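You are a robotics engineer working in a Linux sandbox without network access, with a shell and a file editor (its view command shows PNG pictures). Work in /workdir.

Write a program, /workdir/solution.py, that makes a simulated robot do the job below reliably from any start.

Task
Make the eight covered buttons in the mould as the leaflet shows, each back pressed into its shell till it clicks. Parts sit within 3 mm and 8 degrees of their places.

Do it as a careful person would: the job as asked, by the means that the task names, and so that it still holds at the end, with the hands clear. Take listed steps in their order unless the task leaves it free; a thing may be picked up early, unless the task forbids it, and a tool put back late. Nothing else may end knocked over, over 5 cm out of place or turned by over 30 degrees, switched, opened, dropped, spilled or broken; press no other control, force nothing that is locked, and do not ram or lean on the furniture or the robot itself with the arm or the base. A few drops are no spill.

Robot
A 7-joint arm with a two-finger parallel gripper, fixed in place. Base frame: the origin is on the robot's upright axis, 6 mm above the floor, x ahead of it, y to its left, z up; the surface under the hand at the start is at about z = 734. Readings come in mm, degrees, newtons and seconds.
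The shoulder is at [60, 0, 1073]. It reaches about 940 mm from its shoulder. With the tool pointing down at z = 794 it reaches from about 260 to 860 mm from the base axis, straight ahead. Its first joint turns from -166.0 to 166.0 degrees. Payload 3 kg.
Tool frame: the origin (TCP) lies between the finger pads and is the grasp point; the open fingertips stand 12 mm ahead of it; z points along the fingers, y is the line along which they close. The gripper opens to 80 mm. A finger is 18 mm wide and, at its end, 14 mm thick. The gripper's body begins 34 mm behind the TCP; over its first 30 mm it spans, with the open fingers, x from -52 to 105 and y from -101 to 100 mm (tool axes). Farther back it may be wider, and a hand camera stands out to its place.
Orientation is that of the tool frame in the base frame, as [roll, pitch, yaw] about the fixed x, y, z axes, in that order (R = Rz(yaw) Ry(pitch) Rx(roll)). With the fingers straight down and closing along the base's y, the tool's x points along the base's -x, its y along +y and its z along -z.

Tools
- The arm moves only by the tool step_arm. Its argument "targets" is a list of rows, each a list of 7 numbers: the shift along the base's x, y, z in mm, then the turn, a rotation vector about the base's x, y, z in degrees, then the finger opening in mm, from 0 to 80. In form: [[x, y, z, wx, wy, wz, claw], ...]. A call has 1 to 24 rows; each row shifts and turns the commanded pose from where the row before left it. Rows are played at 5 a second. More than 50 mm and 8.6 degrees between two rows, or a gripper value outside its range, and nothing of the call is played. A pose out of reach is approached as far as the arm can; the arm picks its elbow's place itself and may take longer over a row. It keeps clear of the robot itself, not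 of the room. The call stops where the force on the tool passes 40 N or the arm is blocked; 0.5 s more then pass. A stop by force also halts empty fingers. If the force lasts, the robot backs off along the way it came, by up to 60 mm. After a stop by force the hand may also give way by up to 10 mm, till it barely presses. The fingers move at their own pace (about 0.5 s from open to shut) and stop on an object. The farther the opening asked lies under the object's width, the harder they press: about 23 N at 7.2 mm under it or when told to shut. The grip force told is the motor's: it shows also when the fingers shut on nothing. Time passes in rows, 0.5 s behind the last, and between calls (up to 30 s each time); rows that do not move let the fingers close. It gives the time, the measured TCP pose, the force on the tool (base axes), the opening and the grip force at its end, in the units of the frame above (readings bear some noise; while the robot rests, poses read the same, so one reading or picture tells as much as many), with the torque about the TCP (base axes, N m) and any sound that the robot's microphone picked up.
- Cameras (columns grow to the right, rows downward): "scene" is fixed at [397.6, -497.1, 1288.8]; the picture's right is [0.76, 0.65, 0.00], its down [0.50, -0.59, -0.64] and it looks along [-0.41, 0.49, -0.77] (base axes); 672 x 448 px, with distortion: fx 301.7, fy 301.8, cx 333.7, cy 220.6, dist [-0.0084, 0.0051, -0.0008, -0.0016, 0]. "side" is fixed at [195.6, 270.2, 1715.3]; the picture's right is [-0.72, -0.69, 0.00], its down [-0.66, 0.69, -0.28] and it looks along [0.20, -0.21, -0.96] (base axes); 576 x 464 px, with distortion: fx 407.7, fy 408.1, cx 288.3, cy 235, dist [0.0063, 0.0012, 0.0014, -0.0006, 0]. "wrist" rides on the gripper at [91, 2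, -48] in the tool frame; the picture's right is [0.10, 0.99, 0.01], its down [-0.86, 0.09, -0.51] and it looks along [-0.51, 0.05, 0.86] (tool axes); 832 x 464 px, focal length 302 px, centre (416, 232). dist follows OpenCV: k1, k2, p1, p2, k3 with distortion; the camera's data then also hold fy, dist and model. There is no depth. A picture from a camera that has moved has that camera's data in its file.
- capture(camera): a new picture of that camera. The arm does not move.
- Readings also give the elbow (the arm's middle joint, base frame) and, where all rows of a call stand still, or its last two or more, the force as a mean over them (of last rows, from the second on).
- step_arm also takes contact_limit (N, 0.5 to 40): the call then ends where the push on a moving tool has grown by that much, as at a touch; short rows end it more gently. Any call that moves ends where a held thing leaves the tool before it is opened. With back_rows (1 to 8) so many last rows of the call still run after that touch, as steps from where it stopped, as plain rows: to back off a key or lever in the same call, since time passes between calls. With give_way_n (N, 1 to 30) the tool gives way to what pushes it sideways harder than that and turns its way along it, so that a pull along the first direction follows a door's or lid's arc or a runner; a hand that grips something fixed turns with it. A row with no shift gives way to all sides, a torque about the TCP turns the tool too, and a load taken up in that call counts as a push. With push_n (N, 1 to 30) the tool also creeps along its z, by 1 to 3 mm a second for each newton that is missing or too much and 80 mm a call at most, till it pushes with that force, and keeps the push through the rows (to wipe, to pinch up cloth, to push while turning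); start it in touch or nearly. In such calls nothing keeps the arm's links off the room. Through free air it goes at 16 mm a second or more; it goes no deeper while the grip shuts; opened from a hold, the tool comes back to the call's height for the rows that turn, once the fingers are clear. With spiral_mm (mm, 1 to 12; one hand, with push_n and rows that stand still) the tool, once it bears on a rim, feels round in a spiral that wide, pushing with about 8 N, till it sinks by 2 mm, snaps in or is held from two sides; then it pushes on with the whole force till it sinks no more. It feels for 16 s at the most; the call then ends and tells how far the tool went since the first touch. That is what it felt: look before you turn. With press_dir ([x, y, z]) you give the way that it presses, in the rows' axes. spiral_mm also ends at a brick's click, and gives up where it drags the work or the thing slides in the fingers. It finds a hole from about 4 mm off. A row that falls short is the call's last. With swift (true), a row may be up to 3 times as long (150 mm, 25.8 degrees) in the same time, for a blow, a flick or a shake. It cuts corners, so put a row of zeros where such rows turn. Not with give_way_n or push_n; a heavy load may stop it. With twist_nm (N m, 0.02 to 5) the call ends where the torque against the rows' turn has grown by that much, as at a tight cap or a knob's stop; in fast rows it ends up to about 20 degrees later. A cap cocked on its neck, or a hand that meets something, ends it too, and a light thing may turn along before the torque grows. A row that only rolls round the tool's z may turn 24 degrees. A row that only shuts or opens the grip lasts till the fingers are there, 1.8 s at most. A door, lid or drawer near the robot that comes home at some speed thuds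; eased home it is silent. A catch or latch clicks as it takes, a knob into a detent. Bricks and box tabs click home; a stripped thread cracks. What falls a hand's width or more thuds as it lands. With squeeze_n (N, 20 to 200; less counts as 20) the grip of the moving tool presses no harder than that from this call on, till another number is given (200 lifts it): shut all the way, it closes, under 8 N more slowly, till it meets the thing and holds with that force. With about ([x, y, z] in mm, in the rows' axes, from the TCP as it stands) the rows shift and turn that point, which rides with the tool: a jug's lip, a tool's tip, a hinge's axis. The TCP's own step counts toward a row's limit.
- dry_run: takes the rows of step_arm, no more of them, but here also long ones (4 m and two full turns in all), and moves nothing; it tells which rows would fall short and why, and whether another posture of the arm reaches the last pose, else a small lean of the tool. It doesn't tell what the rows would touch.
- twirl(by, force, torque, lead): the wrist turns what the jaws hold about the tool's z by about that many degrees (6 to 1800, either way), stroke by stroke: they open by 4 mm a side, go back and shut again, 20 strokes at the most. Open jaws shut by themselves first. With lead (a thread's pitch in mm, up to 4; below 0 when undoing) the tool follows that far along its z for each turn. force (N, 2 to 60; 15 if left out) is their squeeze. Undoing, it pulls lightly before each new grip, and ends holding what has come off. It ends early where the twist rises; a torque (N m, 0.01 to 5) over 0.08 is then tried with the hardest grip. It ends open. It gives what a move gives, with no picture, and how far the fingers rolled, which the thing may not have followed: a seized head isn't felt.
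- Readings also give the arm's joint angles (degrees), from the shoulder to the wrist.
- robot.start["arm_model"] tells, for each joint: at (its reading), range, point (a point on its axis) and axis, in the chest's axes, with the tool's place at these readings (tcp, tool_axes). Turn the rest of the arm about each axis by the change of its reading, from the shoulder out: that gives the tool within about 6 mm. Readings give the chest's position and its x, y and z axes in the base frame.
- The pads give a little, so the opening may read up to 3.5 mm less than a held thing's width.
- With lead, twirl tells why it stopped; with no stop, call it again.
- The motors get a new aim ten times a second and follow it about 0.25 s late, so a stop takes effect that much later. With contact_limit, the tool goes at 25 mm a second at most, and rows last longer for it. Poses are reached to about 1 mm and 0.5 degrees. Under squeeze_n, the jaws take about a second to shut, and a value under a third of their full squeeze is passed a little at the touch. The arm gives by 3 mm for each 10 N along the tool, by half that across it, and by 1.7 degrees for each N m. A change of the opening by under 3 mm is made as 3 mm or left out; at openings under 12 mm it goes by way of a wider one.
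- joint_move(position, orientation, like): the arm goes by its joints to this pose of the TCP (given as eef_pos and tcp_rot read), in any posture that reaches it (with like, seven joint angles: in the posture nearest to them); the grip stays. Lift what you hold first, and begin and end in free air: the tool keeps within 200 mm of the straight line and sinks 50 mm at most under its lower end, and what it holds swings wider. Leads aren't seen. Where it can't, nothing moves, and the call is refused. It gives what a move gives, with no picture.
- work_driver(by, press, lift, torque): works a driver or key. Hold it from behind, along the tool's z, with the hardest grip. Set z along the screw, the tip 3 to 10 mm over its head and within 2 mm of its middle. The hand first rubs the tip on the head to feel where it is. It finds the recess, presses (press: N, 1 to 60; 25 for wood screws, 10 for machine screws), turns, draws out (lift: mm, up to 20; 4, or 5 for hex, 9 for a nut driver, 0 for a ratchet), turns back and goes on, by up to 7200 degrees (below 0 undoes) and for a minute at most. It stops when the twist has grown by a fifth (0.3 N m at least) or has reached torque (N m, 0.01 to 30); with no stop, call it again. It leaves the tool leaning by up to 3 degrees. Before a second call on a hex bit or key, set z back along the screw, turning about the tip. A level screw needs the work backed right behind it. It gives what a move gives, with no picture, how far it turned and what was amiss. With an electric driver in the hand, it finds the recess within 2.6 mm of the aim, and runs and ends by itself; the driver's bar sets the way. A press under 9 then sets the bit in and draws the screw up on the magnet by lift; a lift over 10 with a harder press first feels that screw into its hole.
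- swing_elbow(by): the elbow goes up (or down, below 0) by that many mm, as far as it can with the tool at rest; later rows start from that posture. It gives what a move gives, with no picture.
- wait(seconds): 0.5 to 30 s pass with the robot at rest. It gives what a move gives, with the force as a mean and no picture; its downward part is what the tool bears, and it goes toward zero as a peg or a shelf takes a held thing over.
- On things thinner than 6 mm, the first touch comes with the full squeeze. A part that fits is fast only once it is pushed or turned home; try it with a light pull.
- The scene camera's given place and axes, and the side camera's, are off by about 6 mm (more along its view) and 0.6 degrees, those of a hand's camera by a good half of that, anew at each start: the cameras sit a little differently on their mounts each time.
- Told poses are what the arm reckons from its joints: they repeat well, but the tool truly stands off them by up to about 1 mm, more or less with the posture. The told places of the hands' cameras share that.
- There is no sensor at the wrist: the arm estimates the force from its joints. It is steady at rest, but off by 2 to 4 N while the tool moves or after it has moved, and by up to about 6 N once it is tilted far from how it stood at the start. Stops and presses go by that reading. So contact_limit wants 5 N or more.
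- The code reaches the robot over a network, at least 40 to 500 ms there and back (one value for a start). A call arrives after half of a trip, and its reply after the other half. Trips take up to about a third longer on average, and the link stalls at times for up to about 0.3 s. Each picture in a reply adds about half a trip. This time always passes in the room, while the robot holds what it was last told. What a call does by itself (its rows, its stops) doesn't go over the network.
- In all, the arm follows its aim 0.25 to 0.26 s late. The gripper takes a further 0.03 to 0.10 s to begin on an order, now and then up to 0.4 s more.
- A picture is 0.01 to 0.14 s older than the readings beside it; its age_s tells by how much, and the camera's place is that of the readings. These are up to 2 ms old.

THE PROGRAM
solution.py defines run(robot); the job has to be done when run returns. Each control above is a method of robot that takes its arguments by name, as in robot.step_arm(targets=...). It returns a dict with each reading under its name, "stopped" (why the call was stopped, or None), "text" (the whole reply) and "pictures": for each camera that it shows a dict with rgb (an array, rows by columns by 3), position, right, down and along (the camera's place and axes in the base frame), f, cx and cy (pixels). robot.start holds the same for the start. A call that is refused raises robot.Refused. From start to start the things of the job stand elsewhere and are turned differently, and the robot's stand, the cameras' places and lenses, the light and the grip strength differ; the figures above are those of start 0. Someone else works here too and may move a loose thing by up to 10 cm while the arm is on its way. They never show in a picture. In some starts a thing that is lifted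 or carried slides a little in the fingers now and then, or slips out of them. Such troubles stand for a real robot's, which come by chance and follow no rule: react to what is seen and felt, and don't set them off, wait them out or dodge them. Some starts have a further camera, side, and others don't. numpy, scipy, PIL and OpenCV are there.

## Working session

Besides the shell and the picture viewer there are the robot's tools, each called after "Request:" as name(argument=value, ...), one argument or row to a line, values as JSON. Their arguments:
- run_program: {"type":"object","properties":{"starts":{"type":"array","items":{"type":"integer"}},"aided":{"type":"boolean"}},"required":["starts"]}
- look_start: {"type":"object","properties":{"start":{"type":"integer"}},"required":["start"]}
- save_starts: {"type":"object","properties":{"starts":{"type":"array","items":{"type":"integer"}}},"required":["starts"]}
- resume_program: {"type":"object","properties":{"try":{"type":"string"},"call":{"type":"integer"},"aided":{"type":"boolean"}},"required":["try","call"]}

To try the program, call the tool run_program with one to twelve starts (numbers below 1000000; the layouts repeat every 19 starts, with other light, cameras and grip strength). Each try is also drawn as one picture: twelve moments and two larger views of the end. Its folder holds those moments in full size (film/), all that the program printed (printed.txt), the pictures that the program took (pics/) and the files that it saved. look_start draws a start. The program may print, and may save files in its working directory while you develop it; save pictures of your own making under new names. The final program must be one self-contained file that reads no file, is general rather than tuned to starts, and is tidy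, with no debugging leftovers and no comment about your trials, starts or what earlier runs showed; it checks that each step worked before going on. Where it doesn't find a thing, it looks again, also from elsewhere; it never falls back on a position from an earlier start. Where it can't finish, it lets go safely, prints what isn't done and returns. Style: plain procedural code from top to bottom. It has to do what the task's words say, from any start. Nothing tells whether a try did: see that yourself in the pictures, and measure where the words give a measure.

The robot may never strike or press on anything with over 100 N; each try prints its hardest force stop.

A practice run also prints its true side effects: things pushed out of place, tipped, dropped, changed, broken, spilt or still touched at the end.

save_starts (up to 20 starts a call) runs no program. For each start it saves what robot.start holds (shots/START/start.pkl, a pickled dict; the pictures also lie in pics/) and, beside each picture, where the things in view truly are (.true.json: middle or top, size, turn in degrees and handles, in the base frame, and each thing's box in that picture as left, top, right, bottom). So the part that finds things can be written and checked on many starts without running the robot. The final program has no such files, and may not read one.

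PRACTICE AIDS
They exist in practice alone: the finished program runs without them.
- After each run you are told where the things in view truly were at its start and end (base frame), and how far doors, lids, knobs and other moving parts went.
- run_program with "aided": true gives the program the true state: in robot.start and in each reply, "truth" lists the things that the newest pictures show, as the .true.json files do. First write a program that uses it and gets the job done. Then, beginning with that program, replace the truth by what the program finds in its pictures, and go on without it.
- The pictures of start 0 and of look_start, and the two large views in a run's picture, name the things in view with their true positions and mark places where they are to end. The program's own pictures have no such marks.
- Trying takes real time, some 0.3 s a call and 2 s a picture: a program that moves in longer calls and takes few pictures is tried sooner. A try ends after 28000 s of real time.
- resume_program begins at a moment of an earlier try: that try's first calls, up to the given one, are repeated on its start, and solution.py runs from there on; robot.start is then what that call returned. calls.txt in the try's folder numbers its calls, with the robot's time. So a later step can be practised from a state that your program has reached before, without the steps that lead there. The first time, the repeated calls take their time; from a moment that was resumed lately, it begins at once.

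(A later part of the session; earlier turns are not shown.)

```bash
cd /workdir && ls && wc -l src/* && cat src/a_head.py src/b_mould.py
```

```text
M0.pkl
W.pkl
W2.pkl
base.py
build.sh
cal0.pkl
cal0.py
debug.txt
dev.py
ev.sh
geo.py
inject.txt
jumps.py
kin.py
lib.py
motion.py
mouldf.py
pics
rep.py
runs
shots
show.py
solution.py
src
start0
t1.py
t10.py
t2.py
t3.py
t4.py
t5.py
t6.py
t7.py
t8.py
t9.py
  165 src/a_head.py
  107 src/b_mould.py
  230 src/c_parts.py
   84 src/d_arm.py
  130 src/e_room.py
   60 src/f_setup.py
  219 src/g_work.py
   30 src/z_run.py
 1025 total
"""Covered buttons: eight shells go into the mould, then a back is pressed into each till it clicks."""
import cv2
import numpy as np
from scipy import ndimage as ndi
from scipy.optimize import least_squares
from scipy.spatial.transform import Rotation as Rot

# The kit's proportions in mm; its scale is measured. The mould's u axis runs across it, away from
# the robot, and its v axis along it.
KINDS = ('shell', 'back')
SIZES = ('large', 'medium', 'small')
COUNT = (3, 3, 2)
RADIUS = dict(shell=np.array([19.0, 16.0, 13.0]), back=np.array([17.0, 14.0, 11.0]))
HEIGHT = dict(shell=11.0, back=14.5)
PITCH, MOULD_HEIGHT, WELL_DEPTH = 58.0, 20.0, 6.0
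WELL_UV = np.array([(u, v) for u in (-.5, .5) for v in (-1.5, -.5, .5, 1.5)]) * PITCH

SHOULDER = np.array([60.0, 0.0, 1073.0])
WRIST = 207.0         # the wrist lies this far behind the TCP
TIP = 12.0            # the fingertips stand this far ahead of the TCP
HOVER = 68.0          # the TCP's height over the table between places
SURVEY = 215.0        # and for pictures of the whole table
ROUGH_TOP = 760.0     # rough height of the work, only for aiming the first pictures
TRIES = 7             # grips spent on one step before the next is taken up
UP = np.array([0.0, 0.0, 1.0])

ARM = {}              # commanded pose and last reading
WORLD = {}            # what has been measured: camera correction, mould, parts, obstacles


class GiveUp(Exception):
    pass


# ---------------------------------------------------------------- geometry

def wrap(angle, period=360.0):
    return (angle + period / 2) % period - period / 2


def bearing(p):
    return np.degrees(np.arctan2(p[1], p[0]))


def heading(deg):
    a = np.radians(deg)
    return np.stack([np.cos(a), np.sin(a), 0 * a], -1)


def turned(yaw):
    return Rot.from_euler('z', yaw, degrees=True).as_matrix()


def tool_axes(yaw, pitch=0.0):
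    """Fingers down, the camera looking along yaw; pitch leans the wrist away from the camera."""
    return Rot.from_euler('yz', [pitch, yaw], degrees=True).as_matrix() @ np.diag([-1.0, 1.0, -1.0])


def lattice(xs, ys, zs=(0.0,)):
    return np.stack(np.meshgrid(xs, ys, zs, indexing='ij'), -1).reshape(-1, 3).astype(float)


def apart(p, q):
    return np.linalg.norm((np.asarray(p) - q)[..., :2], axis=-1)


def from_mould(u, v, h=0.0):
    """Base-frame point at (u, v) from the mould's middle and h above the table."""
    return WORLD['foot'] + WORLD['axes'] @ [u, v, h]


def to_mould(points):
    return (points - WORLD['foot']) @ WORLD['axes']


def set_mould(top, yaw, scale):
    WORLD.update(foot=top - UP * MOULD_HEIGHT * scale, yaw=yaw, axes=turned(yaw), scale=scale)


def off_mould(points, half=(PITCH, 2 * PITCH)):
    """Level distance from the mould's outline, below zero inside it."""
    d = abs(to_mould(points)[..., :2]) - WORLD['scale'] * np.array(half)
    return np.linalg.norm(np.maximum(d, 0), axis=-1) + np.minimum(d.max(-1), 0)


def off_mould_and_tabs(points):
    return np.minimum(off_mould(points), off_mould(points, (11, 2 * PITCH + 15)))


def behind_mould(view, points, margin=1.0):
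    ray = view['pos'] - points
    rise = WORLD['foot'][2] + MOULD_HEIGHT * WORLD['scale'] - points[..., 2:]
    return (rise[..., 0] > 4) & (off_mould(points + ray * rise / ray[..., 2:]) < margin)


def at_home(kind, well):
    """A part as it sits in this well. A part's place is the middle of its foot, its lean a rotation vector."""
    height = MOULD_HEIGHT - WELL_DEPTH + (7 if kind == 'back' else 0)
    return dict(kind=kind, size=WORLD['well_sizes'][well], at=from_mould(*WORLD['scale'] * np.r_[WELL_UV[well], height]),
                yaw=WORLD['yaw'] + 90, lean=np.zeros(3))


def seated():
    return [at_home(kind, well) for well, count in enumerate(WORLD['filled']) for kind in KINDS[:count]]


def radius_of(part):
    return WORLD['scale'] * RADIUS[part['kind']][part['size']]


def axes_of(part):
    return Rot.from_rotvec(part['lean'], degrees=True).as_matrix()


def on_part(part, points):
    """Points given from the part's foot in its own axes and at the kit's nominal scale, in the base frame."""
    return part['at'] + WORLD['scale'] * points @ axes_of(part).T


def name_of(part):
    return f"{SIZES[part['size']]} {part['kind']}"


# ---------------------------------------------------------------- pictures

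def make_view(picture, reading):
    u, _, vt = np.linalg.svd(np.array([picture['right'], picture['down'], picture['along']], float).T)
    view = dict(rgb=picture['rgb'].astype(np.float32), f=picture['f'], pos=np.array(picture['position'], float),
                R=u @ vt, c=np.array([picture['cx'], picture['cy']]) - .5)
    view['told'] = view['pos'], view['R']
    view = corrected(view, WORLD['camera'])
    view['clear'] = np.zeros(view['rgb'].shape[:2], np.float32)
    view['clear'][3:-3, 3:-3] = 1
    axes = Rot.from_euler('xyz', reading['tcp_rot'], degrees=True).as_matrix()
    half = reading['opening'] / 2
    finger = np.r_[lattice((-9, 9), (half - 1, half + 17), [TIP - 1]), lattice((-14, 14), (half - 1, half + 31), (-18, -34))]
    for piece in (finger, finger * [1, -1, 1], lattice((-30, 30), (-100, 100), (-32, -45))):
        corners = project(view, reading['eef_pos'] + piece @ axes.T)
        cv2.fillConvexPoly(view['clear'], cv2.convexHull(corners.astype(np.int32)), 0)
    soft = cv2.GaussianBlur(np.log(view['rgb'] + 60), (0, 0), .8)
    gy, gx = np.gradient(soft, axis=(0, 1))
    view['slope'] = np.sqrt((gx * gx + gy * gy).mean(2))
    peak = cv2.dilate(view['slope'], np.ones((5, 5))) + .012
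    view['edges'] = np.dstack([(gx * gx - gy * gy).mean(2) / peak ** 2, 2 * (gx * gy).mean(2) / peak ** 2, view['clear']])
    return view


def corrected(view, camera):
    pos, axes = view['told']
    return dict(view, pos=pos + axes @ camera[:3], R=axes @ Rot.from_rotvec(camera[3:6], degrees=True).as_matrix())


def project(view, points):
    q = (points - view['pos']) @ view['R']
    return np.clip(q[..., :2] / np.maximum(q[..., 2:], 1e-3) * view['f'] + view['c'], -1e4, 1e4)


def sample(view, points, layer='rgb'):
    """Values of a picture layer at a 2-D array of base-frame points."""
    return cv2.remap(view[layer], project(view, points).astype(np.float32), None, cv2.INTER_LINEAR)


def level_grid(centre, half, step):
    span = np.arange(-half, half + step / 2, step)
    return centre + lattice(span, span).reshape(len(span), len(span), 3)


# ---------------------------------------------------------------- the mould

def spot_mould(view):
    """Finds the two rows of four dark wells in one picture, or returns None."""
    ahead = view['pos'] + 250 * heading(bearing(view['R'][:, 2]))
    grid = level_grid(np.r_[ahead[:2], ROUGH_TOP], 520, 1.5)
    grey = sample(view, grid).mean(2)
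    ratio = grey / (cv2.morphologyEx(grey, cv2.MORPH_CLOSE, np.ones((35, 35))) + 1)
    spots, radii = [], []
    for level in (.62, .74, .84):
        for contour in cv2.findContours((ratio < level).astype(np.uint8), cv2.RETR_LIST, cv2.CHAIN_APPROX_NONE)[0]:
            area = cv2.contourArea(contour)
            (col, row), r = cv2.minEnclosingCircle(contour)
            if 6 < r < 20 and area > .72 * np.pi * r * r and ratio[int(row), int(col)] < level:
                spot = complex(*(grid[0, 0, :2] + 1.5 * np.array([row, col])))
                if all(abs(spot - other) > 10 for other in spots):
                    spots.append(spot)
                    radii.append(1.5 * np.sqrt(area / np.pi))
    spots, radii, wells = np.array(spots), np.array(radii), WELL_UV @ [1, 1j]
    guesses = [first + (wells - wells[k]) * (second - first) / (1j * PITCH)
               for first in spots for second in spots[abs(abs(spots - first) / PITCH - 1) < .3] for k in (0, 2, 5)]
    fits = []
    for guess in guesses:
        gap = abs(guess[:, None] - spots)
        hit, found = gap.min(1) < 8, spots[gap.argmin(1)]
        if hit.sum() >= 6 and hit.reshape(2, 4).any(0).all():
            turn, middle = np.linalg.lstsq(np.c_[wells, np.ones(8)][hit], found[hit], rcond=None)[0]
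            miss = abs(middle + wells * turn - found)[hit].mean()
            if miss < 2 and (turn / middle).real > 0:
                fits.append(dict(score=hit.sum() - miss, top=np.array([middle.real, middle.imag, ROUGH_TOP]), hit=hit,
                                 scale=abs(turn), yaw=np.degrees(np.angle(turn)), radii=radii[gap.argmin(1)] / abs(turn),
                                 pixels=project(view, np.c_[found.real, found.imag, np.full(8, ROUGH_TOP)])))
    return max(fits, key=lambda fit: fit['score'], default=None)


def mould_edges():
    """Points on the outline and the wells of the mould's top, their normals, and which are outline."""
    rows = [(side * PITCH, v, 0, side, 0, 0, 1) for side in (-1, 1) for v in np.linspace(-110, 110, 80)]
    rows += [(u, side * 2 * PITCH, 0, 0, side, 0, 1) for side in (-1, 1) for u in np.linspace(-54, 54, 50) if abs(u) > 20]
    for (u, v), size in zip(WELL_UV, WORLD['well_sizes']):
        rows += [(*([u, v, -1.7] + (RADIUS['shell'][size] + .4) * d), *-d, 0) for d in heading(np.arange(0, 360, 7.5))]
    rows = np.array(rows)
    return rows[:, :3], rows[:, 3:6], rows[:, 6] > 0


def find_steps(view, pixels, normals, reach):
    """The strongest bright-to-dark step along each normal, and where one was found."""
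    grey = (view['rgb'].mean(2) + view['rgb'][..., 2]) / 2
    along = np.arange(-reach - 1, reach + 1.01, .25)
    lines = pixels[:, None] + along[:, None] * normals[:, None]
    across = (normals[:, ::-1] * [1, -1])[:, None]
    profile = sum(ndi.map_coordinates(grey, (lines + k * across).transpose(2, 0, 1)[::-1], order=1) for k in (-1, 0, 1)) / 3
    fall = -4 * ndi.gaussian_filter1d(profile, 2.4, axis=1, order=1)
    k = fall[:, 4:-4].argmax(1) + 4
    a, b, c = (fall[np.arange(len(k)), k + j] for j in (-1, 0, 1))
    shift = along[k] + .25 * np.clip(.5 * (a - c) / np.minimum(a - 2 * b + c, -1e-6), -1, 1)
    clear = ndi.map_coordinates(view['clear'], lines.transpose(2, 0, 1)[::-1], order=0).all(1)
    return pixels + shift[:, None] * normals, clear & (b > 3) & (k > 4) & (k < len(along) - 5)


def calibrate(views, touched=None):
    """Fits the hand camera's seat and the mould's pose and scale to several pictures together."""
    spots = [view['mould'] for view in views if view['mould']]
    if len(spots) < 2:
        raise GiveUp('the mould is not seen well enough')
    radii = np.ma.median(np.ma.array([spot['radii'] for spot in spots], mask=[~spot['hit'] for spot in spots]), axis=0)
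    WORLD['well_sizes'] = np.repeat(range(3), COUNT)[np.argsort(np.argsort(-radii.filled(radii.mean())))]
    points, normals, outer = mould_edges()

    def placed(x, local):
        return x[6:9] + x[10] * local @ Rot.from_euler('xyz', x[[11, 12, 9]], degrees=True).as_matrix().T

    def priors(x):
        return np.r_[x[:3] / 4, x[3:6] / .5, x[11:13] / .1, x[13] / .3, 0 if touched is None else (x[8] - touched) * 300]

    def well_misses(x):
        wells = placed(x, np.c_[WELL_UV, np.full(8, -1.5)])
        return np.concatenate([(project(corrected(view, x), wells) - view['mould']['pixels'])[view['mould']['hit']].ravel()
                               for view in views if view['mould']] + [priors(x)])

    def edge_misses(x, seen):
        at = placed(x, points)
        return np.concatenate([((project(corrected(view, x), at[ok]) - steps) * across).sum(1) + x[13]
                               for view, ok, steps, across in seen] + [priors(x)])

    x = np.r_[np.zeros(6), spots[0]['top'], spots[0]['yaw'], spots[0]['scale'], 0, 0, 0]
    x = least_squares(well_misses, x, loss='soft_l1', x_scale='jac').x
    for reach in (4, 2):
        seen = []
        at, out = placed(x, points), normals @ turned(x[9]).T
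        for view in (corrected(view, x) for view in views):
            pixels, ray = project(view, at), at - view['pos']
            across = (project(view, at + .1 * np.cross(UP, out)) - pixels)[:, ::-1] * [-1, 1]
            across /= np.linalg.norm(across, axis=1, keepdims=True) + 1e-9
            steps, ok = find_steps(view, pixels, across, reach)
            slant = (ray * out).sum(1) / -ray[:, 2]
            ok &= (slant > .02) & (outer | (slant < .9))
            seen.append((view, ok, steps[ok], across[ok]))
        fit = least_squares(edge_misses, x, args=(seen,), loss='soft_l1', f_scale=.5, x_scale='jac')
        x = fit.x
    log('calibration', np.round(x, 2), len(fit.fun), np.median(abs(fit.fun)).round(2))
    if len(fit.fun) < 200 or np.median(abs(fit.fun)) > .8:
        raise GiveUp('the pictures of the mould do not agree')
    WORLD['camera'] = x[:6]
    set_mould(x[6:9], x[9], x[10])
```

```bash
cd /workdir && cat src/c_parts.py
```

```text
# ---------------------------------------------------------------- the parts

def along_edges(view, field, points, tangents):
    """How clearly these samples of a picture's edge layer show an edge along each tangent (0 to 1)."""
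    run = (project(view, points + .1 * tangents) - project(view, points)) @ [1, 1j]
    across = ((1j * run / (abs(run) + 1e-9)) ** 2).astype(np.complex64)
    return np.sqrt(np.clip(field[..., 0] * across.real + field[..., 1] * across.imag, 0, 1))


def edge_support(view, points, tangents):
    """How clearly the picture shows an edge along each tangent, and whether the point is in sight."""
    field = sample(view, points, 'edges')
    seen = (field[..., 2] > .99) & ~behind_mould(view, points)
    return along_edges(view, field, points, tangents) * seen, seen


def round_edges(view, part):
    """The arcs that a part shows to this camera: points from its foot, and tangents."""
    radius, axes = RADIUS[part['kind']][part['size']], axes_of(part)
    ray = (view['pos'] - part['at']) @ axes
    slant = apart(ray, 0) / (abs(ray[2]) + 1e-6)
    if part['kind'] == 'back':
        face, far_face = (3.1, .2) if ray[2] > 0 else (.2, 3.1)
        arcs = [(radius, face, 0, 360, 7.5)] if slant < 1.15 else [(radius - .2, face, 0, 360, 7.5), (radius - .4, far_face, -75, 76, 7.5)]
    elif slant < .45:
        arcs = [(radius / 2 + .15, 6.0, 0, 360, 12), (radius - .1, 5.0, -80, 81, 10), (radius - .1, 10.1, 90, 271, 10)]
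    else:
        arcs = [(radius / 2 + .15, 6.0, 0, 360, 12), (radius - 1.7, 1.5, -70, 71, 10),
                (radius - .3, 10.1, 105, 256, 12.5), (radius - 1.8, 10.7, 90, 271, 12)]
    rows = np.array([(r, h, bearing(ray) + a) for r, h, first, last, step in arcs for a in np.arange(first, last, step)])
    return on_part(part, rows[:, :1] * heading(rows[:, 2]) + rows[:, 1:2] * UP) - part['at'], heading(rows[:, 2] + 90) @ axes.T


def match(views, part, places):
    """How well the pictures show the part at each of these places (0 to 1)."""
    total, count = 0, 0
    for view in views:
        points, tangents = round_edges(view, part)
        support, seen = edge_support(view, places[:, None] + points, tangents)
        total, count = total + support.mean(1), count + seen.mean(1)
    return total / np.maximum(count, .45)


def settle(views, part, reach=3.0):
    """The part moved, by up to reach, to where it fits the pictures best."""
    for half, step in ((reach, .75), (.6, .15)):
        places = level_grid(part['at'], half, step).reshape(-1, 3)
        score = match(views, part, places)
        part = dict(part, at=places[score.argmax()], score=score.max())
    return part


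def with_shank(views, part):
    """The part with the direction of its shank, a plate with round corners and a hole, and how clearly that shows."""
    if part['kind'] == 'shell':
        return dict(part, yaw=0.0)
    yaws, axes = np.arange(0, 180, 2.0), axes_of(part)
    profile = [(s * 6, h, 90 - s * 90) for s in (-1, 1) for h in np.arange(3.5, 11.6)]
    profile += [(x, 14.5, 90) for x in np.arange(-3, 3.1)] + [(x, 2.9, -90) for x in np.arange(-5.5, 6)]
    profile += [(3 * np.sign(90 - a) + 3 * heading(a)[0], 11.5 + 3 * heading(a)[1], a) for a in (22, 45, 68, 112, 135, 158)]
    rim = len(profile)
    profile += [(2 * heading(a)[0], 9.3 + 2 * heading(a)[1], a) for a in range(0, 360, 45)]
    x, h, angle = np.array(profile).T[..., None]
    along, across = heading(yaws)[:, None], heading(yaws + 90)[:, None]
    out = np.cos(np.radians(angle)) * along + np.sin(np.radians(angle)) * UP
    total, count = 0, 1e-6
    for view in views:
        ray = (view['pos'] - part['at']) @ axes
        front, end = across * np.sign(across @ ray)[..., None], along * np.sign(along @ ray)[..., None]
        lines = [(x * along + h * UP + 2 * front, np.cross(out, across), True),
                 (x * along + h * UP - 2 * front, np.cross(out, across), (out @ ray > 0) & (np.arange(len(x)) < rim)),
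                 (6 * end + 2.9 * UP + np.arange(-1.5, 2)[:, None] * across, across, True)]
        for points, tangents, shown in lines:
            support, seen = edge_support(view, on_part(part, points), tangents @ axes.T)
            weight = shown * np.linalg.norm(np.cross(tangents, ray), axis=-1) / (ray @ ray)
            total, count = total + (support * weight).sum(1), count + (seen * weight).sum(1)
    best = (total - .3 * count).argmax()
    return dict(part, yaw=yaws[best], shank=total[best] / count[best])


def looks_like(views, part):
    """A shell has a pale middle in a coloured or dark ring, a back is bare metal, and a part on the table has table round it."""
    radius = RADIUS[part['kind']][part['size']]
    height = 6 if part['kind'] == 'shell' else 3
    circle = heading(np.arange(0, 360, 15.0))
    points = on_part(part, np.array([r * circle + height * UP for r in (.3 * radius, .72 * radius, radius + 9)]))
    colours = np.concatenate([sample(view, points) for view in views], axis=1) + 1
    seen = np.concatenate([edge_support(view, points, circle)[1] for view in views], axis=1)
    if not seen[:2].any(1).all():
        return False
    middle, ring = (np.median(colours[k][seen[k]], axis=0) / WORLD['white'] for k in (0, 1))
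    to_table, to_white = (np.log(colours[2][seen[2]] / WORLD[name]).std(1) for name in ('table', 'white'))
    part['dbg'] = np.round([middle.min() / ring.min(), ring.min() / ring.max(), ring.min(), (to_table < to_white).mean()], 2)
    if off_mould(part['at']) > 40 and (to_table < to_white).mean() < .4:
        return False
    if part['kind'] == 'shell':
        return middle.min() > 1.6 * ring.min()
    return middle.min() < 1.3 * ring.min() and ring.min() > max(.8 * ring.max(), .3)


def ring_map(view, grid, step):
    """For each cell, how well a circle of any part's size is seen round it, and how much of that is in sight."""
    field = sample(view, grid, 'edges')
    gx, gy = np.gradient(cv2.GaussianBlur(np.log(sample(view, grid) + 60), (0, 0), .8), axis=(0, 1))
    peak = (cv2.dilate(np.sqrt((gx * gx + gy * gy).mean(2)), np.ones((3, 3))) + .012) ** 2
    seen = (field[..., 2] > .99).astype(np.float32)
    twice_cos, twice_sin = (gx * gx - gy * gy).mean(2) / peak * seen, 2 * (gx * gy).mean(2) / peak * seen
    offset = level_grid(np.zeros(3), 22 * step, step) @ [1, 1j, 0]
    best = 0
    for radius in WORLD['scale'] * np.r_[RADIUS['shell'] / 2, RADIUS['back']]:
        ring = np.maximum(1 - abs(abs(offset) - radius) / step, 0)
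        ring = ring / ring.sum() * np.exp(2j * np.angle(offset))
        best = np.maximum(best, cv2.filter2D(twice_cos, -1, ring.real) + cv2.filter2D(twice_sin, -1, ring.imag))
    return best * seen, seen


def ring_peaks(views, centre, half):
    """The places at the height of centre, within half of it, that have something round about them; the best first."""
    grid = level_grid(centre + 4.2 * UP, half, 1.0)
    total, count = np.sum([ring_map(view, grid, 1.0) for view in views], axis=0)
    rings = total / np.maximum(count, min(len(views), 2))
    peaks = (rings > .1) & (rings == cv2.dilate(rings, np.ones((15, 15))))
    return grid[peaks][np.argsort(-rings[peaks])[:50]] - 4.2 * UP


def find_parts(views, centre, half):
    """All shells and backs that stand on the table within half of centre."""
    parts = []
    for place in ring_peaks(views, at_height(centre, WORLD['foot'][2]), half):
        if off_mould_and_tabs(place) < 4:
            continue
        fits = [settle(views, dict(kind=kind, size=size, at=place, lean=np.zeros(3)), 2.25) for kind in KINDS for size in range(3)]
        fits = [fit for fit in fits if fit['score'] > .4 and looks_like(views, fit)]
        if fits:
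            parts.append(max(fits, key=lambda fit: fit['score']))
    parts.sort(key=lambda part: -part['score'])
    parts = [part for k, part in enumerate(parts) if all(apart(part['at'], other['at']) > 18 for other in parts[:k])]
    return [with_shank(views, part) for part in parts]


# ---------------------------------------------------------------- parts that have fallen

def half_sphere(count):
    """That many upward directions, evenly spread."""
    z = (np.arange(count) + .5) / count
    return np.sqrt(1 - z * z)[:, None] * heading(137.5 * np.arange(count)) + z[:, None] * UP


def floor_under(points):
    """The height over the table that a loose part cannot be below at these places."""
    floor = np.where(off_mould(points) < -1.5, MOULD_HEIGHT, 0)
    for well, count in enumerate(WORLD['filled']):
        shell = at_home('shell', well)
        reach, height = ((1.5, -WELL_DEPTH), (0, 0), (-1.5, 4.5))[count]
        floor[apart(points, shell['at']) < radius_of(shell) + reach] = MOULD_HEIGHT + height
    return WORLD['scale'] * floor


def find_circles(views, centre, radius):
    """Middles and axes of the circles, at any height and slant, that the pictures show best near centre."""
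    step, margin = 1.25, 16
    cells = np.arange(-72 - margin, 73 + margin) * step
    box = at_height(centre, WORLD['foot'][2]) + lattice(cells, cells, np.arange(40) * step).reshape(-1, 40, 3)
    directions, axes = half_sphere(60), half_sphere(200)
    support = np.zeros((len(directions), len(box), 40 + 2 * margin), np.uint8)
    for view in views:
        field = sample(view, box, 'edges')
        field *= ((field[..., 2] > .99) & ~behind_mould(view, box))[..., None]
        for layer, direction in zip(support, directions):
            layer[:, margin:-margin] += (200 / len(views) * along_edges(view, field, box[:, 12:13], direction)).astype(np.uint8)
    support[:, :, margin:-margin] *= to_mould(box)[..., 2] > floor_under(box) - 2
    support = support.reshape(len(directions), len(cells), len(cells), -1)
    best, best_axis = np.zeros((2, 145, 145, 40), np.uint16)
    for k, axis in enumerate(axes):
        spokes = heading(np.arange(0, 360, 10)) @ axes_of(dict(lean=lean_toward(axis))).T
        votes = np.zeros_like(best)
        for spoke in spokes:
            x, y, z = np.round(margin + radius * spoke / step).astype(int)
            votes += support[abs(directions @ np.cross(axis, spoke)).argmax(), x:x + 145, y:y + 145, z:z + 40]
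        best_axis[votes > best] = k
        best = np.maximum(best, votes)
    peaks = best == ndi.maximum_filter(best, 7)
    middles = box.reshape(len(cells), len(cells), 40, 3)[margin:-margin, margin:-margin]
    order = np.argsort(best[peaks])[::-1][:40]
    return zip(middles[peaks][order], axes[best_axis[peaks][order]])


def lean_toward(axis):
    return np.degrees(np.arccos(axis[2])) * heading(bearing(axis) + 90)


def settle_leaning(views, part):
    """The part moved and tipped a little, to where it fits the pictures best. It keeps these for a later look."""
    steps = np.arange(-2, 3)
    for size in (1.2, .8, .4):
        places, fits = part['at'] + .8 * size * lattice(steps, steps, steps), []
        for tip in Rot.from_rotvec(4 * size * lattice(steps, steps) @ axes_of(part).T, degrees=True):
            fit = dict(part, lean=lean_toward(tip.apply(axes_of(part)[:, 2])))
            score = match(views, fit, places)
            fits.append(dict(fit, at=places[score.argmax()], score=score.max()))
        part = max(fits, key=lambda fit: fit['score'])
    return dict(with_shank(views, part), views=views)


def can_lie_so(views, part):
    """Whether a fit rests on what is below it, and shows the rest of the part as it should."""
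    radius, tilt = RADIUS[part['kind']][part['size']], np.linalg.norm(part['lean'])
    edge = [(radius - 1.7, 1.5), (radius / 2, 0)] if part['kind'] == 'shell' else [(radius, 0), (radius, 3), (radius / 2, 0), (2, 14.5)]
    points = on_part(part, np.concatenate([r * heading(np.arange(0, 360, 15)) + h * UP for r, h in edge]))
    gap = (to_mould(points)[:, 2] - floor_under(points)).min()
    part['gap'] = gap
    if not -2.5 < gap < 7 or any(other['kind'] == 'back' and apart(other['at'], part['at']) < 10 for other in seated()):
        return False
    if part['kind'] == 'shell':
        return looks_like(views, part)
    return part['shank'] > .42 if tilt < 90 else 115 < tilt < 155 and off_mould(part['at']) > 5 and gap < 3.5


def find_strays(views, part, centre):
    """Parts like this one that lie near centre in any way, such as on the mould or upside down; the best fit first."""
    shell = part['kind'] == 'shell'
    fits = []
    for middle, axis in find_circles(views, centre, radius_of(part) / (2 if shell else 1)):
        for up in [axis] if shell or off_mould(middle) < 0 else [axis, -axis]:
            foot = middle - WORLD['scale'] * (6 if shell else 3 if up[2] > 0 else 0) * up
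            fits.append(settle_leaning(views, dict(part, at=foot, lean=lean_toward(up))))
    WORLD['fits'] = fits
    return sorted((fit for fit in fits if fit['score'] > .45 and can_lie_so(views, fit)), key=lambda fit: -fit['score'])
```

```bash
cd /workdir && cat src/d_arm.py src/e_room.py src/f_setup.py
```

```text
# ---------------------------------------------------------------- the arm

def take_reading(reading, share=1.0):
    """Draws the pose that is kept as the commanded one toward the measured one; a stop or a jolt resets the robot's."""
    slip = Rot.from_euler('xyz', reading['tcp_rot'], degrees=True) * Rot.from_matrix(ARM['axes'].T)
    ARM.update(reading=reading, at=ARM['at'] + share * (reading['eef_pos'] - ARM['at']),
               axes=Rot.from_rotvec(share * slip.as_rotvec()).as_matrix() @ ARM['axes'])


def wrist_yaw(at, yaw):
    """The yaw, unwound so that it lies in the wrist's range at that place."""
    return bearing(at) + 45 + wrap(yaw - bearing(at) - 45)


def hand_pose():
    """The commanded pose as [x, y, z, yaw, pitch]."""
    return np.r_[ARM['at'], bearing(ARM['axes'][:, 1]) - 90, np.degrees(np.arcsin(ARM['axes'][2, 0]))]


def poses_along(corners, step, turn):
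    """Poses on the straight legs between these, at most step mm and turn degrees apart."""
    corners = [np.r_[pose[:3], wrist_yaw(pose, pose[3]), pose[4]] for pose in corners]
    poses = []
    for a, b in zip(corners, corners[1:]):
        count = int(np.ceil(max(1, np.linalg.norm(b[:3] - a[:3]) / step - .05, np.linalg.norm(b[3:] - a[3:]) / turn)))
        poses += list(np.linspace(a, b, count + 1)[1:])
    return poses


def rows_through(corners, step, turn):
    """Rows that lead from the commanded pose through these poses, and where they end."""
    at, axes, rows = ARM['at'], ARM['axes'], []
    for pose in poses_along([hand_pose(), *corners], step, turn):
        shift = np.round(pose[:3] - at, 1)
        twist = np.round(Rot.from_matrix(tool_axes(*pose[3:]) @ axes.T).as_rotvec(degrees=True), 1)
        rows.append([*shift.tolist(), *twist.tolist(), ARM['claw']])
        at, axes = at + shift, Rot.from_rotvec(twist, degrees=True).as_matrix() @ axes
    return rows, at, axes


def move(robot, to=None, yaw=None, pitch=None, claw=None, step=40.0, rest=0, **options):
    """A straight move of the TCP in rows of at most step mm; what isn't given stays as it is."""
    now = hand_pose()
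    pose = np.r_[now[:3] if to is None else to, now[3] if yaw is None else yaw, now[4] if pitch is None else pitch]
    if claw is not None:
        ARM['claw'] = round(float(claw), 1)
    rows, ARM['at'], ARM['axes'] = rows_through([pose], step, 8.0)
    rows += [[0.0] * 6 + [ARM['claw']]] * rest
    for first in range(0, len(rows), 24):
        ARM['reading'] = reading = robot.step_arm(targets=rows[first:first + 24], **options)
        log('   move', np.round(pose, 1), ARM['claw'], 'e', np.round(reading['eef_pos'] - pose[:3], 1) if first + 24 >= len(rows) else '', reading['wrist_force'], reading['opening'], {k: v for k, v in reading.items() if k not in ('stopped', 'text', 'time', 'eef_pos', 'tcp_rot', 'wrist_force', 'ft_torque', 'opening', 'finger_force', 'joint angles', 'elbow', "joints allow a turn about the tool's z of", 'chest position', 'chest axes', 'truth', 'pictures', 'mean force')} or '', 'STOP ' + reading['stopped'] if reading['stopped'] else '')
        if reading['stopped']:
            take_reading(reading)
            return reading
    if 'foot' not in WORLD or pose[2] > WORLD['foot'][2] + HOVER - 5:
        take_reading(reading, 1.0 if np.linalg.norm(reading['eef_pos'] - ARM['at']) > 2.2 else .25)
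    return reading


def in_reach(robot, corners):
    return 'would fall short' not in robot.dry_run(targets=rows_through(corners, 200.0, 60.0)[0][:24])['text']


def at_height(place, z):
    return np.r_[place[:2], z]


def press_down(robot, lowest, force):
    """Creeps down till the hand pushes with that force, a click is heard or lowest is reached."""
    free, stops = move(robot, rest=2)['wrist_force'][2], 0
    while True:
        reading = move(robot, at_height(ARM['at'], max(ARM['at'][2] - 2, lowest)), step=1.0, rest=2)
        push, clicked = reading['wrist_force'][2] - free, any(word in str(reading.get('heard')) for word in ('snap', 'click'))
        stops += bool(reading['stopped'])
        if clicked or push > force or stops > 1 or 'left the tool' in str(reading['stopped']) or ARM['at'][2] < lowest + .2:
            return dict(z=reading['eef_pos'][2], push=push, clicked=clicked)


def look(robot):
    reply = robot.capture(camera='wrist')
    keep(reply)
    return make_view(reply['pictures']['wrist'], ARM['reading'])


# ---------------------------------------------------------------- room for the hand

MAP_HALF, MAP_STEP = 620.0, 2.0
BODY = np.r_[lattice((-36, 36), np.linspace(-103, 103, 11), (-34, -110)), lattice([0], (-103, 103), (-34, -110)),
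             lattice((-52, 60, 80, 100, 122), (-30, 0, 30), (-34, -70))]


def map_room(views):
    """Maps the distance to whatever is neither bare table, mould nor part; all of that is taken to be tall."""
    grid = level_grid(WORLD['foot'], MAP_HALF, MAP_STEP)
    busy, seen = np.zeros(grid.shape[:2], bool), np.zeros(grid.shape[:2], bool)
    for view in views:
        clear = (sample(view, grid, 'clear') > .99) & (apart(grid, view['pos']) < 480)
        clear = ndi.binary_erosion(clear, iterations=3)
        busy |= clear & (sample(view, grid, 'slope') > .035) & ~behind_mould(view, grid, 8)
        seen |= clear
    busy &= off_mould_and_tabs(grid) > 20
    for part in WORLD['parts']:
        busy &= apart(grid, part['at']) > RADIUS[part['kind']][part['size']] + 24
    filled = ndi.distance_transform_edt(ndi.distance_transform_edt(seen & ~busy) < 26 / MAP_STEP) > 25 / MAP_STEP
    solid = ndi.distance_transform_edt(ndi.distance_transform_edt(filled) < 11 / MAP_STEP) < 11 / MAP_STEP
    WORLD['room'] = MAP_STEP * (ndi.distance_transform_edt(~solid) - ndi.distance_transform_edt(solid))


def room_at(points):
    cells = ((points - WORLD['foot'])[..., :2] + MAP_HALF) / MAP_STEP
    return ndi.map_coordinates(WORLD['room'], np.moveaxis(cells, -1, 0), order=1, mode='nearest')


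def body_at(pose):
    return pose[:3] + BODY @ tool_axes(*pose[3:]).T


def hovering(place, yaw, pitch=0.0):
    return np.r_[place[:2], WORLD['foot'][2] + HOVER, yaw, pitch]


def cramped(pose):
    """By how much the wrist is nearer to the shoulder than it can be with the elbow upright."""
    return max(330 - apart(pose[:3] - WRIST * tool_axes(*pose[3:])[:, 2], SHOULDER), 0)


def route(goal):
    """The poses on the way to goal: straight if there is room, else turning the hand in front of the mould."""
    start = hand_pose()
    room, cramp = np.transpose([(room_at(body_at(pose)).min(), cramped(pose)) for pose in [start] + poses_along([start, goal], 15.0, 8.0)])
    if min(room) >= min(20, room[0], room[-1]) - 1 and max(cramp) <= max(25, cramp[0], cramp[-1]) + 1:
        return [goal]
    hub = from_mould(-40, 0)
    return [hovering(hub, start[3]), hovering(hub, goal[3]), goal]


def alike(pose, other):
    return apart(pose[:3], other[:3]) < 6 and abs(wrap(pose[3:] - other[3:])).max() < 21


def travel(robot, goal, claw=None):
    """Goes to goal; False if the arm was stopped on the way."""
    return not any(move(robot, pose[:3], *pose[3:], claw)['stopped'] for pose in route(goal))


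def rise(robot):
    return move(robot, at_height(ARM['at'], WORLD['foot'][2] + HOVER), step=20.0)


def straighten_arm(robot):
    """Work near the base can leave the arm twisted and short of range; this undoes that, high above the table."""
    joints = ARM['reading']['joint angles']
    if abs(joints[2]) < 70 and abs(joints[4]) < 60:
        return
    place = from_mould(0, 0, SURVEY)
    move(robot, at_height(ARM['at'], place[2]))
    move(robot, place, WORLD['yaw'], -8)
    try:
        take_reading(robot.joint_move(position=place.tolist(), orientation=[180, 0, wrap(WORLD['yaw'] + 180)],
                                      like=[bearing(place - SHOULDER), 10, 0, 140, 0, 40, 0]))
        log('ELBOW', joints, ARM['reading']['joint angles'], hand_pose(), place, ARM['reading']['stopped'])
    except robot.Refused as reason:
        print('The arm keeps its posture:', reason)
    move(robot, from_mould(0, 0, HOVER), WORLD['yaw'], 0)


def finger_gap(pose, width, part):
    """The room that the open fingers have beside the other parts and the mould."""
    tips = pose[:3] + lattice((-9.5, 0, 9.5), np.linspace(-1, 1, 15) * (width / 2 + 17), [TIP]) @ tool_axes(*pose[3:]).T
    discs = [(other, radius_of(other)) for other in WORLD['parts']]
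    if to_mould(tips)[:, 2].min() < WORLD['scale'] * MOULD_HEIGHT:
        gaps = [off_mould_and_tabs(tips).min()]
    else:
        gaps = []
        discs += [(other, radius_of(other) if other['kind'] == 'shell' else 6) for other in seated()]
    gaps += [apart(tips, other['at']).min() - radius for other, radius in discs
             if 10 < apart(other['at'], part['at']) < 90 and other['at'][2] + WORLD['scale'] * HEIGHT[other['kind']] > tips[:, 2].min()]
    return min(gaps + [20])


def plan_grasp(robot, part):
    """The reachable grasp with most room. It is direct if the part can go into the mould as it is then held."""
    shell, stray, axis, now = part['kind'] == 'shell', 'views' in part, axis_of(part), hand_pose()
    grasps = []
    for skew, pitch, shift in lattice(np.arange(0, 360, 5), (0, -10, 12, 22, 32), (0, -3, 3)):
        yaw, off_flats = part['yaw'] + skew, 0 if shell else abs(wrap(skew, 180))
        twist = abs(wrap(yaw - bearing(part['at']) - 45))
        direct = pitch == 0 and shift == 0 and off_flats <= 15 and not stray
        width = 2 * radius_of(part) + 8 if shell else 12 + min(off_flats / 4, 9) + 3 * stray
        slant = abs(axis @ tool_axes(yaw, pitch))
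        lift = 7.0 * WORLD['scale'] if stray else 5.8 if not shell else 4.5 if pitch == 0 else 2.5
        pose = np.r_[part['at'] + shift * heading(yaw) + (slant @ [9, 0, TIP] + lift) * axis, yaw, pitch]
        body = body_at(pose)
        if twist > 152 or cramped(pose) > 45 or (to_mould(body)[:, 2] < np.where(off_mould(body) < 10, 44, 18)).any():
            continue
        gap, room = finger_gap(pose, width, part), room_at(body).min()
        cost = 10 * max(4 - gap, 0) ** 2 + .3 * max(10 - gap, 0) + .1 * max(12 - room, 0) ** 2 + .05 * max(40 - room, 0)
        cost += .03 * off_flats ** 2 if direct else 25 + 10 * np.sin(np.radians(2 * off_flats))
        cost += slant @ [90 if stray else 30, 150, 0] + 3 * abs(shift) + .02 * twist + cramped(pose)
        cost += 6 * (off_mould(part['at'] - (radius_of(part) + 15) * heading(yaw)) < 0)
        cost += 50 * sum(alike(pose, failed) for failed in WORLD['failed']) - 20 * alike(pose, now)
        grasps.append(dict(pose=pose, width=width, direct=direct, cost=cost, gap=gap, room=room))
    grasps.sort(key=lambda grasp: grasp['cost'])
    while grasps:
        pose = grasps[0]['pose']
        beyond = pose + np.r_[8 * heading(bearing(pose)), 0, 0]
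        if in_reach(robot, route(hovering(pose, *pose[3:])) + [pose, beyond]):
            log('plan', {k: np.round(v, 1) if k != 'direct' else v for k, v in grasps[0].items()})
            return grasps[0]
        log('   unreachable', pose)
        grasps = [grasp for grasp in grasps if grasp['pose'][4] != pose[4] or abs(wrap(grasp['pose'][3] - pose[3])) > 16]
    return None


# ---------------------------------------------------------------- getting to know the table

def find_mould(robot):
    """Swings over the table, high up, till the hand camera shows the mould."""
    glimpse = spot_mould(make_view(robot.start['pictures']['wrist'], robot.start))
    azimuths = ([bearing(glimpse['top'])] if glimpse else []) + [15, -30, 55, -10, 35, -55, 80]
    for radius in (400, 500):
        for azimuth in azimuths:
            now = bearing(ARM['at'])
            for way in np.linspace(now, azimuth, int(abs(azimuth - now) / 40) + 2):
                move(robot, at_height(radius * heading(way), ROUGH_TOP + 320), way, 0, 80)
            view = look(robot)
            spot = spot_mould(view)
            if spot:
                set_mould(spot['top'], spot['yaw'], spot['scale'])
                return view
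    raise GiveUp('the mould was not found')


def survey(robot, shift=0.0):
    """Six overlapping pictures of the work place from above."""
    move(robot, from_mould(-40, 0, SURVEY), WORLD['yaw'], 8, 80)
    views = []
    for u, v, pitch in ((20, 0, 8), (20, 230, 8), (-100, 230, 20), (-100, 0, 20), (-100, -230, 20), (20, -230, 8)):
        move(robot, from_mould(u + shift, v + shift, SURVEY), WORLD['yaw'], pitch)
        views.append(look(robot))
    move(robot, from_mould(-40, 0, SURVEY), WORLD['yaw'], 0)
    return views


def measure_mould(robot, views):
    """Looks at the mould from four sides and touches its top; returns all views, corrected."""
    for view in views:
        view['mould'] = spot_mould(view)
    calibrate(views)
    for side in (-80, 0, 90, 170):
        move(robot, from_mould(0, 0, 85) + 15 * heading(WORLD['yaw'] + side), WORLD['yaw'] + side)
        views.append(look(robot))
        views[-1]['mould'] = spot_mould(views[-1])
    calibrate(views)
    contact = from_mould(0, 0, MOULD_HEIGHT * WORLD['scale'] + TIP)
    move(robot, contact + 40 * UP, WORLD['yaw'] + 45, claw=0)
    move(robot, contact + 6 * UP, step=12)
    touch = press_down(robot, contact[2] - 8, 4.5)
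    move(robot, contact + 40 * UP)
    log('touch', touch, touch['z'] - contact[2])
    calibrate(views, touch['z'] - TIP if touch['push'] > 4.5 else None)
    return [corrected(view, WORLD['camera']) for view in views]


def take_stock(views):
    """Lists the loose parts and maps the room round them."""
    for name, patch in (('white', level_grid(from_mould(0, 0, MOULD_HEIGHT), 6, 1.0)), ('table', level_grid(from_mould(-140, 0), 70, 5.0))):
        WORLD[name] = np.median(np.concatenate([sample(view, patch)[sample(view, patch, 'clear') > .99] for view in views]), axis=0)
    WORLD['parts'] = find_parts(views, WORLD['foot'], 460)
    for part in WORLD['parts']:
        log('stock', part['kind'], part['size'], part['at'], to_mould(part['at']).round(), part['yaw'], round(part['score'], 2), part['dbg'])
    map_room(views)
```

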